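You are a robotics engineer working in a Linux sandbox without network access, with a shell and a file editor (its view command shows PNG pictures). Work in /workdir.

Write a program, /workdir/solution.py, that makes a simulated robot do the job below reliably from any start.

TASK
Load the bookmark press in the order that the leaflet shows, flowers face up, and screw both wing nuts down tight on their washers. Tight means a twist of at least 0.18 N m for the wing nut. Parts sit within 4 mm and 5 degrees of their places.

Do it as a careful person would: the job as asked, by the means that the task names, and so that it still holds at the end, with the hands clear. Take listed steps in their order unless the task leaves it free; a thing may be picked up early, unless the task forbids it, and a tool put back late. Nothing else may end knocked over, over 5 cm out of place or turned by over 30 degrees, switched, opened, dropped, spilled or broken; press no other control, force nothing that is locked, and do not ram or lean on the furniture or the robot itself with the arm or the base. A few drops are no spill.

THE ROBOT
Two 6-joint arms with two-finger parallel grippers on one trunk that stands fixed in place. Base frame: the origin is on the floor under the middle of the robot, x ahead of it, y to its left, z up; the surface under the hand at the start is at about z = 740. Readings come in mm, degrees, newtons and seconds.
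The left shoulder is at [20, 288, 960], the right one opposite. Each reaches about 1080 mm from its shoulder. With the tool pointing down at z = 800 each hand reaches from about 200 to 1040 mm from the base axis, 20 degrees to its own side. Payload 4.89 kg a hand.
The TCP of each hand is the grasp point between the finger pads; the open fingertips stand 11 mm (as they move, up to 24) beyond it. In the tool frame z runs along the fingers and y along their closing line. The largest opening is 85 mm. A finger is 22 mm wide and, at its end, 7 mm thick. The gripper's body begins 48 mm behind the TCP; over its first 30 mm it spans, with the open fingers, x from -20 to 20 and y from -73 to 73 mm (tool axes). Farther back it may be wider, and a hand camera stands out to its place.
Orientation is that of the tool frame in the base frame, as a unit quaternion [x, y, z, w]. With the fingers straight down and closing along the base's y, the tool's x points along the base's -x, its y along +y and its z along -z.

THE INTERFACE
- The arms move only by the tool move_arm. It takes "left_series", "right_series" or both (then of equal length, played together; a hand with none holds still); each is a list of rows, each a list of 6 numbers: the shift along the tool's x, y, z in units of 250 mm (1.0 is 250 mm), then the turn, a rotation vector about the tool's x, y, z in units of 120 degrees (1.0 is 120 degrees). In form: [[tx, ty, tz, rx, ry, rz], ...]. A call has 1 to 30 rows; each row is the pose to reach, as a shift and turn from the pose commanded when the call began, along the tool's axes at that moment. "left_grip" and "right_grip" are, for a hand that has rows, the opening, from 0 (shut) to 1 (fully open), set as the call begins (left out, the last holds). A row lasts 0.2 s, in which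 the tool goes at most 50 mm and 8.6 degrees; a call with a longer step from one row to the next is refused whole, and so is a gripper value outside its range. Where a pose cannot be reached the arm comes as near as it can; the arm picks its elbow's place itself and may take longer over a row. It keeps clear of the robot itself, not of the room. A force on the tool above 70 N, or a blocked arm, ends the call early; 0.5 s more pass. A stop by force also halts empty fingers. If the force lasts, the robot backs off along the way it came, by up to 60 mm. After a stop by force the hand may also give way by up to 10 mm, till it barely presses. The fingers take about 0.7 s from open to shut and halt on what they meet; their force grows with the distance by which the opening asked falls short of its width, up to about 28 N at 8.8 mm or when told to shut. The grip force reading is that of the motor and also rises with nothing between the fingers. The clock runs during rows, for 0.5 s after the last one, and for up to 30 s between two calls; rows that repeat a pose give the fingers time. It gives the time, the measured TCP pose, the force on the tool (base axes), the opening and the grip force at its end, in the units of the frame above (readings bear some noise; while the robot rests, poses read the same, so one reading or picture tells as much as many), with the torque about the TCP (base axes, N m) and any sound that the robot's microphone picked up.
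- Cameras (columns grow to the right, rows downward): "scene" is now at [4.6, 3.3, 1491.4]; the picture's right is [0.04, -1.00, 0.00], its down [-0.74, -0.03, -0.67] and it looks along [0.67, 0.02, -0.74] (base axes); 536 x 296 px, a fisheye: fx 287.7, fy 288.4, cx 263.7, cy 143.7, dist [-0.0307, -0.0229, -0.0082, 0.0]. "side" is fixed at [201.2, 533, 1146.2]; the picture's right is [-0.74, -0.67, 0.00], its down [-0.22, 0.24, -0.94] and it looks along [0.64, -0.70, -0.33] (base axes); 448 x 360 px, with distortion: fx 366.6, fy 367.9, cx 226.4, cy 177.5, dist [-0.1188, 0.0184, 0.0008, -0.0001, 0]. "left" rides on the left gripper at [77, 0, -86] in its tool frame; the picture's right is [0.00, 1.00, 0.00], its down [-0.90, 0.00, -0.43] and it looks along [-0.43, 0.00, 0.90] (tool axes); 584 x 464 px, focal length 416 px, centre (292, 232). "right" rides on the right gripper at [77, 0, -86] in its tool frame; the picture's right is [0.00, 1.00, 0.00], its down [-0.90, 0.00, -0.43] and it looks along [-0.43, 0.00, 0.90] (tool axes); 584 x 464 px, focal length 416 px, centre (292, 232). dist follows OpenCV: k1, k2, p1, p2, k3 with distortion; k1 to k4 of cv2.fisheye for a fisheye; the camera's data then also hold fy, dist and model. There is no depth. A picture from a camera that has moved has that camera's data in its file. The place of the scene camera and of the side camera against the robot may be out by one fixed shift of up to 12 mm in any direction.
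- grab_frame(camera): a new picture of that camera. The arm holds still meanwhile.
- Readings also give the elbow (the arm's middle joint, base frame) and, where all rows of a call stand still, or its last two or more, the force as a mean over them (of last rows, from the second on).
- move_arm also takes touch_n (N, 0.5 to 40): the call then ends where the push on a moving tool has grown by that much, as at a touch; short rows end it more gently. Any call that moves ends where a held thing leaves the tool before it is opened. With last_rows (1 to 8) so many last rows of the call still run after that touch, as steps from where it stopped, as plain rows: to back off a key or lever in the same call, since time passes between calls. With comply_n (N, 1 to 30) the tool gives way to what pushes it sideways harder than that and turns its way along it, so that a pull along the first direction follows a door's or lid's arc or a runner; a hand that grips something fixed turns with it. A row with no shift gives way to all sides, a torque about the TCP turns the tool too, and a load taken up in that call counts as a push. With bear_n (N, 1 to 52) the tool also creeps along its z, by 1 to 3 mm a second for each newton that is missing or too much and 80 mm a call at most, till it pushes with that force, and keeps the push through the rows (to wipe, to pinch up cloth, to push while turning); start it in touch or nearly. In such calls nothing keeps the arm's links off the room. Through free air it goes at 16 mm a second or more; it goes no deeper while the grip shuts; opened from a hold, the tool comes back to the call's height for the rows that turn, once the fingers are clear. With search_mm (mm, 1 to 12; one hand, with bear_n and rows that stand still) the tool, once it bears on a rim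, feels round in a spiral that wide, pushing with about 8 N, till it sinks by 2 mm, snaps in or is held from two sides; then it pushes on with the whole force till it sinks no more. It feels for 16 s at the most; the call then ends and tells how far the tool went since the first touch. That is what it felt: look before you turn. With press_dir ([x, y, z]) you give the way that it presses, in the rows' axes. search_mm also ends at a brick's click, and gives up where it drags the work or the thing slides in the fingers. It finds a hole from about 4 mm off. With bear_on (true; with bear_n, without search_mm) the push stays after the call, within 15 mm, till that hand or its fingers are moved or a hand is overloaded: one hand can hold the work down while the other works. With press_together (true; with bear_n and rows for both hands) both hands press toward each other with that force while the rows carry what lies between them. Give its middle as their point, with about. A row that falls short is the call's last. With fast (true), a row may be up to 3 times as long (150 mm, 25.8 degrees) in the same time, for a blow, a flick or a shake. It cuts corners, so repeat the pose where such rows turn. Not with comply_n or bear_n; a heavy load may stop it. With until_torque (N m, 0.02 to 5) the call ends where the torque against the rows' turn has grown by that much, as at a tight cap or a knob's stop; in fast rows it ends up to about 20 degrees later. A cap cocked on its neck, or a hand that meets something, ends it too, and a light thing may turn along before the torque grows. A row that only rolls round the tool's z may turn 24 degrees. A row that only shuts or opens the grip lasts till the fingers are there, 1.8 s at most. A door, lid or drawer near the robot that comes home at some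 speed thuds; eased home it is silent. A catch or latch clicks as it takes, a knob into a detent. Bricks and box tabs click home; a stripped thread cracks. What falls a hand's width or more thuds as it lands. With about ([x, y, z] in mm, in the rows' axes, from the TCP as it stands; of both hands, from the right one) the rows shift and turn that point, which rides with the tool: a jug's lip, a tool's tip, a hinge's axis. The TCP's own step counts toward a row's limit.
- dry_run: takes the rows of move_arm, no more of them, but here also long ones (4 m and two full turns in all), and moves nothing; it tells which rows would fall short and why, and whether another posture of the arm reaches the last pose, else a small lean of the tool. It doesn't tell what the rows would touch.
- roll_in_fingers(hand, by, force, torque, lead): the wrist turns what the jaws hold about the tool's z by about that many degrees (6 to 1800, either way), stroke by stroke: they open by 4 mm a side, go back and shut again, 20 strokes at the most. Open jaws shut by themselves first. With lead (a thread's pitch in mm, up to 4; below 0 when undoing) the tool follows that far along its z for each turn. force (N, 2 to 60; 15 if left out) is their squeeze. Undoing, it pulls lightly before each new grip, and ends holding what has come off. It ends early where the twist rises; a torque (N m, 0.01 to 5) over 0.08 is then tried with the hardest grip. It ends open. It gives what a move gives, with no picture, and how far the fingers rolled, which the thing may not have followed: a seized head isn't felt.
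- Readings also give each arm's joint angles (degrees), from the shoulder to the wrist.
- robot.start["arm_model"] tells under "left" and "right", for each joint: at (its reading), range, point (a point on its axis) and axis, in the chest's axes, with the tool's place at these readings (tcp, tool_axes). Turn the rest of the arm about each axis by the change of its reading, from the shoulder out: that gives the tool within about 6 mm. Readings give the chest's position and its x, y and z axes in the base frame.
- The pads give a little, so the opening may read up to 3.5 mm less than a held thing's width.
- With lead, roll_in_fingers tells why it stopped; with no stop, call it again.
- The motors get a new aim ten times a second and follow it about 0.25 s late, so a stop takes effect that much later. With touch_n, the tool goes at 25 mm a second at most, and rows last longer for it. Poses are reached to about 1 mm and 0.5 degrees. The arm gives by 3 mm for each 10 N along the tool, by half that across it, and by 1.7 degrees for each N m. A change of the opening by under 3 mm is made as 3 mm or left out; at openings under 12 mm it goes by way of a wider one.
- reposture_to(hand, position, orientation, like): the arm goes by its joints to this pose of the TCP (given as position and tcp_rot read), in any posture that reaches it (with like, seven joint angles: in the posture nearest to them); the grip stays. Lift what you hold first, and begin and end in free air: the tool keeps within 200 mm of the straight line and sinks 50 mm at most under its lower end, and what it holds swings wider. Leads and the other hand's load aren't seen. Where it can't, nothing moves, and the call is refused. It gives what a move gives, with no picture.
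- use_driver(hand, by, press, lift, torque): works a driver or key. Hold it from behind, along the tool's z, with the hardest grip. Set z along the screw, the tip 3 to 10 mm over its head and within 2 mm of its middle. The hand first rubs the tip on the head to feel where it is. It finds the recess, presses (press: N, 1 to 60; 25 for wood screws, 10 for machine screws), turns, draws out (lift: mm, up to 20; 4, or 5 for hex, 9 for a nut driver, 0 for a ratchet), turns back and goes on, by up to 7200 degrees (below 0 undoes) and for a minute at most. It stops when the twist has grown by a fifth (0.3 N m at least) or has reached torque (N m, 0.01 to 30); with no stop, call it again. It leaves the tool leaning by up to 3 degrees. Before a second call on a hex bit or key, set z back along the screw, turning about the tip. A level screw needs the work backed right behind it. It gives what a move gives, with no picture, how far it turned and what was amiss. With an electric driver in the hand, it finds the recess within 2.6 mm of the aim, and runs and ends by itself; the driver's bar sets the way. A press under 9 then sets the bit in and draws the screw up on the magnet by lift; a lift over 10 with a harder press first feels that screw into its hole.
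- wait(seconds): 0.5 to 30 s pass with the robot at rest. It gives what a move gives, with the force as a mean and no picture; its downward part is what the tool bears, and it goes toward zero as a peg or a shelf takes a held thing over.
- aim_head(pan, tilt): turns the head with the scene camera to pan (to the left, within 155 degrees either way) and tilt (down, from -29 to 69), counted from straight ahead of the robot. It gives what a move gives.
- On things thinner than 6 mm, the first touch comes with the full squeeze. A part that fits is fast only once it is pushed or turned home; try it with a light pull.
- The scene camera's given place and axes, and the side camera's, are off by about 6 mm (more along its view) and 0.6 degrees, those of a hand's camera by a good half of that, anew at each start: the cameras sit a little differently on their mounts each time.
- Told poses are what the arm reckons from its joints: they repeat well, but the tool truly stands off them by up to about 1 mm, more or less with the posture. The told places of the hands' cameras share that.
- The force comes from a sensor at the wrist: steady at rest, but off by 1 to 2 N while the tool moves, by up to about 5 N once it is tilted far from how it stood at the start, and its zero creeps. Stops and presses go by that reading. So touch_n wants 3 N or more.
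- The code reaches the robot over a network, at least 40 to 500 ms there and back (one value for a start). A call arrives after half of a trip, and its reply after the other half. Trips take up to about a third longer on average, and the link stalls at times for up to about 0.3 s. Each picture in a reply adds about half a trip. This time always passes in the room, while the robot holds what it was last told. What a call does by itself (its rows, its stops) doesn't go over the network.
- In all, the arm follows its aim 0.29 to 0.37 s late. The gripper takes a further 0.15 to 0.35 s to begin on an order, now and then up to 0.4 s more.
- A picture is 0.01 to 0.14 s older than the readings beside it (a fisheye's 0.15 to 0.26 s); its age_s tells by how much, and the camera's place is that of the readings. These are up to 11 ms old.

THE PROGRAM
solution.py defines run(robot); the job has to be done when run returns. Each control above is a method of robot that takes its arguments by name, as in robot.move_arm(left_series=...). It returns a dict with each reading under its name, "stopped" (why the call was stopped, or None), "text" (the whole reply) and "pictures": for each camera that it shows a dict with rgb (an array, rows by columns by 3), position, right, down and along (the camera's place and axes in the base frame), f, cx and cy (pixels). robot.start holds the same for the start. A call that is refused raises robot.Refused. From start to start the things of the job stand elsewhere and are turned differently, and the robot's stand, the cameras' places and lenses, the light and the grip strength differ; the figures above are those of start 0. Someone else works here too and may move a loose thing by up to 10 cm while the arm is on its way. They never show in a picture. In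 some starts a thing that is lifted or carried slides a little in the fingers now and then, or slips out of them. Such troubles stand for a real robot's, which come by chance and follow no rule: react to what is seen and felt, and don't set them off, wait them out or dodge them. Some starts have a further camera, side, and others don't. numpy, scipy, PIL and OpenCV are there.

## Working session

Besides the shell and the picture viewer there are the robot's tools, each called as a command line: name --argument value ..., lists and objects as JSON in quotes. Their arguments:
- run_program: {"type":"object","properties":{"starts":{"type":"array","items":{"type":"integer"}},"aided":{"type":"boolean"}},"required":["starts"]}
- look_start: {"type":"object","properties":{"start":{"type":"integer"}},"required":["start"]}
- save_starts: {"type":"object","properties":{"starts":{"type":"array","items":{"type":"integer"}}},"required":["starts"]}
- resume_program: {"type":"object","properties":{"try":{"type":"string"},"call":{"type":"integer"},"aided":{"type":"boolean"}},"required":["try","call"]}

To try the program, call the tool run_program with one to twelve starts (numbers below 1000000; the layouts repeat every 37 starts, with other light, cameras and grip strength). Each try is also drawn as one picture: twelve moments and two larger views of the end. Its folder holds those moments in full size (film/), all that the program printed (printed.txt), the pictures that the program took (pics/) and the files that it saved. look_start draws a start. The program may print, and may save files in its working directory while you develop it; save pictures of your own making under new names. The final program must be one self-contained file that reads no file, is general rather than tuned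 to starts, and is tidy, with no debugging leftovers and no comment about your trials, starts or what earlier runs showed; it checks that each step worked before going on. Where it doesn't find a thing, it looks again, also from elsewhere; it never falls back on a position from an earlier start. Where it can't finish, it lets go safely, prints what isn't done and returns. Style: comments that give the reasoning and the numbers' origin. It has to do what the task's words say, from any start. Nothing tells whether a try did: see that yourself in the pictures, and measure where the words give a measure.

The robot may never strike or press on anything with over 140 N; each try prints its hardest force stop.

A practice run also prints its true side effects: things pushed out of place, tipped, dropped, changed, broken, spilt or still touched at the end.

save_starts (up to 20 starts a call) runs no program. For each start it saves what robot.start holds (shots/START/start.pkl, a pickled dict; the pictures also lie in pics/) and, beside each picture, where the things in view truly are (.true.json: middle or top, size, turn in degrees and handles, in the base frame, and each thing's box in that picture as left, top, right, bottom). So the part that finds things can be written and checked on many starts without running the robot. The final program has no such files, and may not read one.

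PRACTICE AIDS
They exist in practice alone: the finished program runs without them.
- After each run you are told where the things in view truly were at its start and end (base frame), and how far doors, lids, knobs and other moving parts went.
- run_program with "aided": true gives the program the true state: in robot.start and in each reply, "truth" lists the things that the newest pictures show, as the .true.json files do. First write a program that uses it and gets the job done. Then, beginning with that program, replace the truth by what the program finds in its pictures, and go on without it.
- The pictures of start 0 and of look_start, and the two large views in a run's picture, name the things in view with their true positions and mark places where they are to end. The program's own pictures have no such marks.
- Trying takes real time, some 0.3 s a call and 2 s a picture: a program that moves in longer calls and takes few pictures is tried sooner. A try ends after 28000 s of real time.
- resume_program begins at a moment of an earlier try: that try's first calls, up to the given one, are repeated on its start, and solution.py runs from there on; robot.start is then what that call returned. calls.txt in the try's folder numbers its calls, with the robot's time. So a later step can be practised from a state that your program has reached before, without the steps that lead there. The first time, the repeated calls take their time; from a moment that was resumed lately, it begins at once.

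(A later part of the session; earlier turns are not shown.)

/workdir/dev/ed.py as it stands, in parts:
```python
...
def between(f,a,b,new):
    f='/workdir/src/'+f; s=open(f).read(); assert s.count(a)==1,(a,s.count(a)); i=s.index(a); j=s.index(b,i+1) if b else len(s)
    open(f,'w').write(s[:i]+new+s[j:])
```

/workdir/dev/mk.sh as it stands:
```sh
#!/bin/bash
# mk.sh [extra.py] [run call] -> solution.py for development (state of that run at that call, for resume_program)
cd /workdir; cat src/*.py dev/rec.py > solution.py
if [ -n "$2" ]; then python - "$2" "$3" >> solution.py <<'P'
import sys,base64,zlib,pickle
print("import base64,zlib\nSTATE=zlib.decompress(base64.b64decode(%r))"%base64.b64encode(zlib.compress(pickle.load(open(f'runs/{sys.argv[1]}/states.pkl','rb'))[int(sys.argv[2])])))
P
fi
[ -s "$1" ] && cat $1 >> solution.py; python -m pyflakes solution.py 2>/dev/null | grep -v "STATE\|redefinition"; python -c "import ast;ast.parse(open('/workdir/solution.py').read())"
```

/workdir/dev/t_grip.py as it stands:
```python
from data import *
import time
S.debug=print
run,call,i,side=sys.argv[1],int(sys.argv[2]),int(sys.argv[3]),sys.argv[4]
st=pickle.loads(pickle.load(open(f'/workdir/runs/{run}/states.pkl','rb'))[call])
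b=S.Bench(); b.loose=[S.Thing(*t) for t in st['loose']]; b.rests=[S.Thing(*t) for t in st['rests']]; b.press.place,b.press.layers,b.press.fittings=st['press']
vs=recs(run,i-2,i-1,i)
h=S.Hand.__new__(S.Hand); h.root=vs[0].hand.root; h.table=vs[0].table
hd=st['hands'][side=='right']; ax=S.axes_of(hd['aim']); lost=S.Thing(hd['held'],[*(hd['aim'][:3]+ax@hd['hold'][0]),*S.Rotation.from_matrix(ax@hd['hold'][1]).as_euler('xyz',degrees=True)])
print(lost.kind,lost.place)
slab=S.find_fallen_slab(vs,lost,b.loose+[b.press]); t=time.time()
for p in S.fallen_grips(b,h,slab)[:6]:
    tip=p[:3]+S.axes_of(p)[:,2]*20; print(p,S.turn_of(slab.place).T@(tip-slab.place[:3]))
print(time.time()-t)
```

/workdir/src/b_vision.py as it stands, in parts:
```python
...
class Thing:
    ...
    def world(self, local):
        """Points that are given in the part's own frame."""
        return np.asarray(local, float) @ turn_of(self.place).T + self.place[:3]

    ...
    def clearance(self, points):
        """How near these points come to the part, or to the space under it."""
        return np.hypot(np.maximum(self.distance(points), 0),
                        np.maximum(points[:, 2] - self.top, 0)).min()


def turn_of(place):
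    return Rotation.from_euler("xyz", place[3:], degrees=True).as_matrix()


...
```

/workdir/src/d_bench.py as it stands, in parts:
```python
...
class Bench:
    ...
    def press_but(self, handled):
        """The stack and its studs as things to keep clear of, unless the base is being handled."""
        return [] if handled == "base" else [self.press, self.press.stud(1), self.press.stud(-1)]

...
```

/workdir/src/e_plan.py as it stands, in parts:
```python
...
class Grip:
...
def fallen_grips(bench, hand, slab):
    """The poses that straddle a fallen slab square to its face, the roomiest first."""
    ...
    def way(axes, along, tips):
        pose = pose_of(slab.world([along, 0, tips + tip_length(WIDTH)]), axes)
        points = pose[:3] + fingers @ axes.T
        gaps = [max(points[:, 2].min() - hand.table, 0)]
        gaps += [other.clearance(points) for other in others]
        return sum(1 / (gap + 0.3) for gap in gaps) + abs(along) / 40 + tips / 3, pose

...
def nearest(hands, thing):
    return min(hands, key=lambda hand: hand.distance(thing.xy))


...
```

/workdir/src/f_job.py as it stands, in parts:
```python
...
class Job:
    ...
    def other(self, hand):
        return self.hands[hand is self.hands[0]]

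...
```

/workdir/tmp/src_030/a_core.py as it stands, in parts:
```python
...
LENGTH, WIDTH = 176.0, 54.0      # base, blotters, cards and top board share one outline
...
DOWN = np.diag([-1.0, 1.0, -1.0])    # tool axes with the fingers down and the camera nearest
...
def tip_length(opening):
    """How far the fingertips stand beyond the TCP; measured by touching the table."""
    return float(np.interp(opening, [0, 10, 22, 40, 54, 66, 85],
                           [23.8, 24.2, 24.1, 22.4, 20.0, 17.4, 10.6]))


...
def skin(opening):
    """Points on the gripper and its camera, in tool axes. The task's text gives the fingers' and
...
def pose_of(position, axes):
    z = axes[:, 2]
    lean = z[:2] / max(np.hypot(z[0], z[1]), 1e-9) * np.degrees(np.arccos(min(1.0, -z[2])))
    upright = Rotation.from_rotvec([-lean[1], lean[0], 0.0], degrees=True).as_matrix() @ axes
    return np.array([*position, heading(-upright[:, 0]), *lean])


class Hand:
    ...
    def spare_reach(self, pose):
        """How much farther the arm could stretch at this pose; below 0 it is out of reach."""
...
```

resume_program --try "030_start122" --call 95

```text
start 122: the program ran to its end; ended at 547 s after 170 calls; force stops 0; side effects: none; picture: runs/031_start122/film.png
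truly, at the start (base frame, mm): press base middle [794.0, -159.0, 781.0], turned -92.0 degrees; white blotter middle [851.0, 109.0, 751.0], turned -87.0 degrees; cover card middle [936.0, 111.0, 751.0], turned -89.0 degrees; pink blotter middle [668.0, -363.0, 751.0], turned -103.0 degrees; cover card middle [751.0, -380.0, 751.0], turned -101.0 degrees; blue blotter middle [834.0, -398.0, 751.0], turned -101.0 degrees; cover card middle [918.0, -415.0, 751.0], turned -103.0 degrees; green blotter middle [681.0, 103.0, 751.0], turned -89.0 degrees; cover card middle [766.0, 106.0, 751.0], turned -87.0 degrees; top board middle [940.0, -108.0, 747.0], turned -105.0 degrees; thick washer middle [833.0, -26.0, 743.0], turned 143.0 degrees; thick washer middle [671.0, -33.0, 743.0], turned 70.0 degrees; wing nut middle [769.0, -22.0, 749.0], turned -138.0 degrees; wing nut middle [712.0, -215.0, 749.0], turned -9.0 degrees; batten rest middle [798.0, -390.0, 744.0], turned -102.0 degrees; batten rest middle [813.0, 108.0, 744.0], turned -88.0 degrees
truly, at the end (base frame, mm): press base middle [720.0, -165.0, 781.0], turned -90.0 degrees; white blotter middle [720.0, -165.0, 758.0], turned -90.0 degrees; cover card middle [936.0, 111.0, 751.0], turned -89.0 degrees; pink blotter middle [668.0, -363.0, 751.0], turned -103.0 degrees; cover card middle [720.0, -165.0, 762.0], turned -90.0 degrees; blue blotter middle [834.0, -398.0, 751.0], turned -101.0 degrees; cover card middle [918.0, -415.0, 751.0], turned -103.0 degrees; green blotter middle [681.0, 103.0, 751.0], turned -89.0 degrees; cover card middle [766.0, 106.0, 751.0], turned -87.0 degrees; top board middle [940.0, -108.0, 747.0], turned -105.0 degrees; thick washer middle [833.0, -26.0, 743.0], turned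 143.0 degrees; thick washer middle [671.0, -33.0, 743.0], turned 70.0 degrees; wing nut middle [769.0, -22.0, 749.0], turned -138.0 degrees; wing nut middle [720.0, -15.0, 749.0], turned -8.0 degrees; viola seed tin middle [758.0, -600.0, 748.0], turned -82.0 degrees; batten rest middle [798.0, -390.0, 744.0], turned -102.0 degrees
While trying to put on layer 1 (white): stopped in row 6 (left hand): the held thing left the tool; the commanded pose is now the measured one
While trying to look over the table: the fallen white can't be got at
Not done: put on pink, put on card, put on blue, put on card, put on green, put on card, put on board, put on a washer, put on a wing nut, tighten it, put on a washer, put on a wing nut, tighten it
end card {1: [], -1: []}
```

```bash
cd /workdir; sed -n 1,75p runs/031_start122/log.txt | cut -c1-220
```

```text
   >> STEP 0 look over the table
#1 grip<let_go<survey move_arm {'left_series': '6 rows to [0.0, 0.0, 0.0, 0.0, 0.0, 0.0]', 'left_grip': 0.0}
   t=208.6 p=[734.6  35.5 786.3 -89.4   0.2  -0.2] F=[0.4, -0.4, -0.1] T=[0.06, 0.07, 0.0] gap=0.0 
#2 grip<let_go<survey move_arm {'left_series': '6 rows to [0.0, 0.0, 0.0, 0.0, 0.0, 0.0]', 'left_grip': 0.16}
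   t=211.2 p=[734.6  35.5 786.3 -89.4   0.2  -0.2] F=[0.3, -0.2, -0.1] T=[0.02, 0.06, 0.0] gap=14.1 
#3 let_go<survey move_arm {'left_series': '8 rows to [-0.3, 0.4, -84.6, 0.0, 0.0, 0.0]'}
   t=213.6 p=[734.2  35.6 871.1 -89.4   0.2  -0.2] F=[-0.2, 0.0, -0.1] T=[0.0, -0.01, -0.02] gap=14.1 
#4 travel<retrieve<survey move_arm {'left_series': '6 rows to [44.3, 1.1, -88.3, 0.3, 0.2, 0.6]', 'left_grip': 1.0}
   t=215.6 p=[734.6  80.5 959.2 -89.8  -0.1  -0.1] F=[0.4, -0.1, -0.5] T=[0.0, 0.05, -0.01] gap=84.7 
#5 retrieve<survey grab_frame {'camera': 'left'}
   >> view 0
#6 travel<retrieve<survey move_arm {'left_series': '13 rows to [-37.2, -44.2, 0.0, -0.0, 0.0, -80.0]', 'left_grip': 1.0}
   t=219.3 p=[690.8  43.1 959.2 -10.3   0.2  -0. ] F=[0.3, -0.4, 0.4] T=[0.05, 0.05, 0.01] gap=84.7 
#7 retrieve<survey grab_frame {'camera': 'left'}
   >> view 1
#8 travel<retrieve<survey move_arm {'left_series': '14 rows to [-37.1, -44.2, 0.0, -0.0, 0.1, -80.1]', 'left_grip': 1.0}
   t=223.3 p=[718.9  -6.6 959.2  69.9  -0.3  -0. ] F=[-0.5, -0.4, -0.3] T=[0.04, -0.06, 0.01] gap=84.7 
#9 retrieve<survey grab_frame {'camera': 'left'}
   >> view 2
   >> fallen [769.79  58.06 757.37   3.18  -1.76 -87.92] [0.94] [769.88  58.32 756.46   0.87  -2.02 -87.83]
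#10 travel<retrieve_slab<retrieve move_arm {'left_series': '23 rows to [-81.8, -22.2, 88.1, 2.5, -1.8, 157.8]', 'left_grip': 0.78}
   t=231.3 p=[768.   62.3 871.2 -87.9   0.9  -1.8] F=[-0.5, -0.8, 0.8] T=[0.12, -0.07, 0.01] gap=66.0 
#11 feel<retrieve_slab<retrieve move_arm {'left_series': '26 rows to [-0.1, 0.0, 95.7, -0.0, -0.0, -0.0]', 'touch_n': 3.5}
   t=237.4 p=[769.4  58.9 775.3 -87.8   0.9  -1.8] F=[0.3, -0.3, 0.3] T=[0.04, 0.05, 0.0] gap=66.0 
#12 grip<retrieve_slab<retrieve move_arm {'left_series': '6 rows to [0.0, 0.0, -0.0, -0.0, -0.0, 0.0]', 'left_grip': 0.0}
   t=240.0 p=[769.5  58.9 775.5 -87.8   1.   -1.9] F=[0.3, -0.4, 0.2] T=[0.04, 0.05, 0.0] gap=53.9 
#13 reach<carry<put_down move_arm {'left_series': '2 rows to [-0.3, 0.1, -9.7, 0.0, 0.0, 0.0]'}
   t=241.4 p=[769.4  58.9 785.3 -87.8   0.8  -1.9] F=[0.2, -0.4, -0.5] T=[0.05, 0.02, 0.01] gap=53.9 
#14 reach<carry<put_down move_arm {'left_series': '5 rows to [47.3, 83.5, -0.4, 0.8, 2.1, -0.7]'}
   t=243.2 p=[850.9 109.9 784.7 -87.2   0.3   0.2] F=[-0.8, -0.8, 0.0] T=[0.11, -0.11, 0.0] gap=53.9 
#15 feel<put_down<put_back move_arm {'left_series': '8 rows to [-0.1, 0.0, 16.3, 0.1, -0.0, -0.0]', 'touch_n': 3.5}
   t=245.6 p=[850.9 109.5 768.9 -87.2   0.3   0.2] F=[0.0, -0.5, 0.4] T=[0.05, -0.01, 0.0] gap=53.9 
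#16 grip<release<put_down move_arm {'left_series': '6 rows to [0.0, 0.0, 0.0, 0.0, 0.0, 0.0]', 'left_grip': 0.78}
   t=248.4 p=[850.9 109.5 768.9 -87.2   0.3   0.2] F=[-0.3, -0.4, 0.8] T=[0.05, -0.03, 0.01] gap=66.0 
#17 release<put_down<put_back move_arm {'left_series': '4 rows to [0.0, 0.1, -24.0, 0.0, 0.0, 0.0]'}
   t=250.0 p=[851.4 109.3 792.8 -87.2   0.3   0.2] F=[-0.1, -0.8, -0.2] T=[0.09, -0.01, -0.01] gap=66.0 
#18 travel<look_around<survey move_arm {'left_series': '17 rows to [-190.9, -169.7, -227.0, 0.3, 0.1, -87.2]', 'left_grip': 1.0}
   t=254.2 p=[ 690.9  -89.7 1019.4    0.3   -0.1   -0.3] F=[0.4, -0.5, 0.1] T=[0.06, 0.06, 0.0] gap=84.7 
#19 look_around<survey grab_frame {'camera': 'left'}
   >> view 3
#20 travel<look_around<survey move_arm {'left_series': '7 rows to [-144.5, 38.0, 17.9, 8.0, -13.8, 0.1]', 'left_grip': 1.0}
   t=256.8 p=[ 835.7  -51.3 1001.1    0.2   13.8   -7.8] F=[-0.8, -0.2, 0.7] T=[0.04, -0.08, -0.01] gap=84.7 
#21 look_around<survey grab_frame {'camera': 'left'}
   >> view 4
#22 travel<look_around<survey move_arm {'left_series': '8 rows to [-52.3, 184.5, -29.4, -6.8, 10.0, 0.2]', 'left_grip': 1.0}
   t=259.5 p=[ 882.5  135.8 1016.     0.     3.9   -1.5] F=[0.1, -0.6, 0.2] T=[0.07, 0.02, 0.01] gap=84.7 
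#23 look_around<survey grab_frame {'camera': 'left'}
   >> view 5
#24 travel<look_around<survey move_arm {'left_series': '8 rows to [191.2, -6.2, -15.3, -1.3, 3.8, 0.0]', 'left_grip': 1.0}
   t=262.2 p=[ 690.5  130.3 1019.2    0.1   -0.2   -0.1] F=[-0.2, -0.3, 0.1] T=[0.04, -0.01, 0.01] gap=84.7 
#25 look_around<survey grab_frame {'camera': 'left'}
   >> view 6
#26 travel<park<use move_arm {'left_series': '6 rows to [150.1, 100.0, -1.0, -0.0, -0.1, 0.0]'}
   t=264.6 p=[ 540.6  230.  1019.8    0.1   -0.1   -0.1] F=[0.7, -0.8, -0.1] T=[0.1, 0.11, 0.02] gap=84.7 
#27 travel<look_around<survey move_arm {'right_series': '12 rows to [-150.4, 319.8, 1.8, -0.0, -0.1, 0.0]', 'right_grip': 1.0}
   t=267.8 p=[ 688.9 -168.4 1017.4    0.2   -0.3   -0.2] F=[0.4, 0.0, 0.3] T=[-0.01, 0.05, 0.0] gap=85.1 
#28 look_around<survey grab_frame {'camera': 'right'}
   >> view 7
#29 travel<look_around<survey move_arm {'right_series': '8 rows to [-191.7, -5.9, 2.3, -1.2, -3.9, 0.1]', 'right_grip': 1.0}
   t=270.6 p=[ 880.4 -173.6 1014.5    0.2    3.8    0.9] F=[0.1, 0.5, 0.2] T=[-0.09, 0.02, 0.0] gap=85.1 
#30 look_around<survey grab_frame {'camera': 'right'}
   >> view 8
#31 travel<look_around<survey move_arm {'right_series': '10 rows to [-18.9, -255.0, -6.3, 1.1, 3.8, 0.1]', 'right_grip': 1.0}
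   t=273.7 p=[ 899.9 -429.3 1017.6   -0.1   -0.2   -0.1] F=[-0.1, 0.9, 0.0] T=[-0.12, -0.03, 0.0] gap=85.1 
#32 look_around<survey grab_frame {'camera': 'right'}
   >> view 9
#33 travel<look_around<survey move_arm {'right_series': '9 rows to [210.0, -0.3, 0.1, -0.0, -0.1, -0.0]', 'right_grip': 1.0}
   t=276.7 p=[ 689.6 -429.4 1017.9   -0.1   -0.1   -0.1] F=[0.6, 0.5, 0.2] T=[-0.06, 0.09, 0.02] gap=85.1 
#34 look_around<survey grab_frame {'camera': 'right'}
   >> view 10
   >> stock [ 720.63 -164.22  740.4     0.      0.     89.92] base [('white', 850, 109), ('pink', 668, -362), ('blue', 834, -397), ('green', 680, 104), ('card', 918, -414), ('card', 751, -379), ('card', 766, 106), ('card
   >> STEP 34 put on layer 1 (white)
#35 travel<park<use move_arm {'right_series': '6 rows to [149.9, -60.2, -1.9, -0.0, -0.0, -0.0]'}
   t=287.9 p=[ 539.8 -489.8 1019.6   -0.1   -0.1   -0.1] F=[0.7, 0.5, -0.1] T=[-0.07, 0.09, -0.01] gap=85.1 
#36 travel<look_at_press<load_layer move_arm {'left_series': '15 rows to [-184.2, -396.7, 149.1, -0.0, 0.0, 90.1]', 'left_grip': 1.0}
```

```bash
cd /workdir; sed -n '76,$p' runs/031_start122/log.txt | grep -E "STEP|NOTE|fallen|>> (in|pick|stock|lower)|retrieve_slab" | cut -c1-260
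```

```text
   >> pick left white [851.38 109.33 749.4    0.     0.   -87.23] miss [ 0.02  0.37 -0.4  -0.34  0.    0.  ] gap 53.9
   t=314.4 p=[ 720.2 -164.2  844.8  -89.9   -0.2    0.3] F=[-0.1, -0.8, -0.2] T=[0.1, -0.01, 0.01] gap=0.0 NOTE ['stopped in row 6 (left hand): the held thing left the tool; the commanded pose is now the measured one']
   >> STEP 50 look over the table
   >> fallen [ 722.01 -144.94  796.09    1.88   26.06  -91.97] [0.93] [ 721.83 -144.97  795.89    0.59   26.51  -91.96]
   >> STEP 59 look over the table
   >> fallen [ 722.13 -144.72  796.26    2.24   26.01  -91.94] [0.93] [ 722.   -145.06  795.95    0.72   26.51  -91.97]
#66 travel<retrieve_slab<retrieve move_arm {'left_series': '7 rows to [-99.1, -0.1, 85.0, -0.5, -29.2, 7.7]', 'left_grip': 0.78}
#67 feel<retrieve_slab<retrieve move_arm {'left_series': '12 rows to [8.8, -13.2, 32.8, 0.0, -0.1, 0.1]', 'touch_n': 3.5}
#68 grip<retrieve_slab<retrieve move_arm {'left_series': '6 rows to [0.1, 0.1, -0.1, -0.0, -0.0, -0.0]', 'left_grip': 0.0}
   t=379.6 p=[848.3 169.1 769.6  92.3  -0.2   0.5] F=[0.0, -0.8, 2.2] T=[0.12, 0.02, 0.02] gap=53.9 NOTE ["stopped in row 7 (left hand): the force on the tool changed by as much as was asked; the commanded pose now lies on the row's line, as far along as the t
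   >> stock [ 720.71 -164.21  740.4     0.      0.     89.91] base [('white', 850, 109), ('pink', 668, -362), ('blue', 834, -397), ('green', 681, 104), ('card', 918, -414), ('card', 751, -379), ('card', 766, 106), ('card', 935, 112), ('board', 940, -106), ('wa
   >> STEP 99 put on layer 1 (white)
   >> pick left white [850.72 109.6  749.4    0.     0.   -88.06] miss [ 0.18 -0.1  -0.3   0.    0.08 -0.08] gap 53.9
   >> in -13.103913028102056 0.2554592909697976 [ 0.06 -0.05  0.24]
   >> lower [-0.23  0.36  0.95  0.18  0.06  0.07] [-0.1  -0.13 -0.1 ]
   >> STEP 131 put on layer 2 (card)
   >> pick right card [ 751.91 -379.73  748.6     0.      0.     79.26] miss [ 0.49 -0.17 -0.6  -0.13 -0.31  0.19] gap 53.9
   >> in -12.92470284231672 0.2066300073573995 [-0.17  0.19 -0.19]
   >> lower [ 0.01  0.22  0.05 -0.02  0.01 -0.01] [0.45 0.28 0.03]
   >> STEP 167 put on layer 3 (pink)
```

```bash
cd /workdir; cat > tmp/e4.py <<'E'
import sys; sys.path.insert(0,'/workdir/dev')
from ed import *
between('e_plan.py','def fallen_grips(','def nearest(','''def fallen_grips(bench, hand, slab):
    """The poses that straddle a fallen slab, the roomiest first."""
    others, ways = bench.loose + bench.rests + bench.press_but(slab.kind), []
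    # The shutting fingers count too, or they might take along a sheet that lies under this one.
    fingers = np.vstack([skin(WIDTH + 12), skin(WIDTH) * [1, 0.85, 1]])
    stations = [0] if slab.kind == "base" else range(-60, 61, 20)    # the base is heavy
    for yaw, along in itertools.product((0, 180), stations):
        choices = []
        # The tool stands square to the slab's face, or half upright where it can't reach so.
        # Where there is air under the slab, the fingertips go past its underside.
        for righted, tips in itertools.product((0, slab.place[4] / 2), (0.8, -1, -3)):
            axes = (turn_of(slab.place) @ turn_of([0, 0, 0, 0, -righted, 0])
                    @ turn_of([0, 0, 0, 0, 0, yaw]) @ DOWN)
            pose = pose_of(slab.world([along, 0, tips]) - tip_length(WIDTH) * axes[:, 2], axes)
            if abs(pose[3]) < 140 and hand.spare_reach(pose) > 0:
                points = pose[:3] + fingers @ axes.T
                gaps = [max(points[:, 2].min() - hand.table, 0)]
                gaps += [other.clearance(points) for other in others]
                cost = sum(1 / (gap + 0.3) for gap in gaps) + tips / 3
                choices.append((cost + abs(along) / 40 + abs(righted) / 10, pose))
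        ways += sorted(choices, key=lambda way: way[0])[:1]
    return [pose for _, pose in sorted(ways, key=lambda way: way[0])]


''')
E
python tmp/e4.py; cd dev; python t_grip.py 031_start122 50 17 left; grep -n -B1 ">> fallen" ../runs/031_start122/log.txt | cut -c1-50
```

```text
white [ 720.15 -164.47  826.7    -0.16    0.32  -89.92]
fallen [ 722.1  -144.78  796.21    2.64   25.93  -92.02] [0.93] [ 721.87 -145.    795.93    0.67   26.5   -91.99]
[ 721.57 -148.24  812.71  -92.22    1.11   13.22] [-0. -0. -3.]
[ 721.57 -148.24  812.71   87.78    1.11   13.22] [-0. -0. -3.]
[723.27 -98.91 837.91 -92.15   1.61  26.46] [-60.   0.  -3.]
[723.27 -98.91 837.91  87.85   1.61  26.46] [-60.   0.  -3.]
[ 722.19 -130.35  821.63  -92.22    1.11   13.22] [-20.  -0.  -3.]
[ 722.19 -130.35  821.63   87.78    1.11   13.22] [-20.  -0.  -3.]
0.38569116592407227
19-   >> view 2
20:   >> fallen [769.79  58.06 757.37   3.18  -1.7
--
129-   >> view 16
130:   >> fallen [ 722.01 -144.94  796.09    1.88 
--
143-   >> view 19
144:   >> fallen [ 722.13 -144.72  796.26    2.24 
```

```bash
cd /workdir; dev/mk.sh
```

```text
(no output)
```

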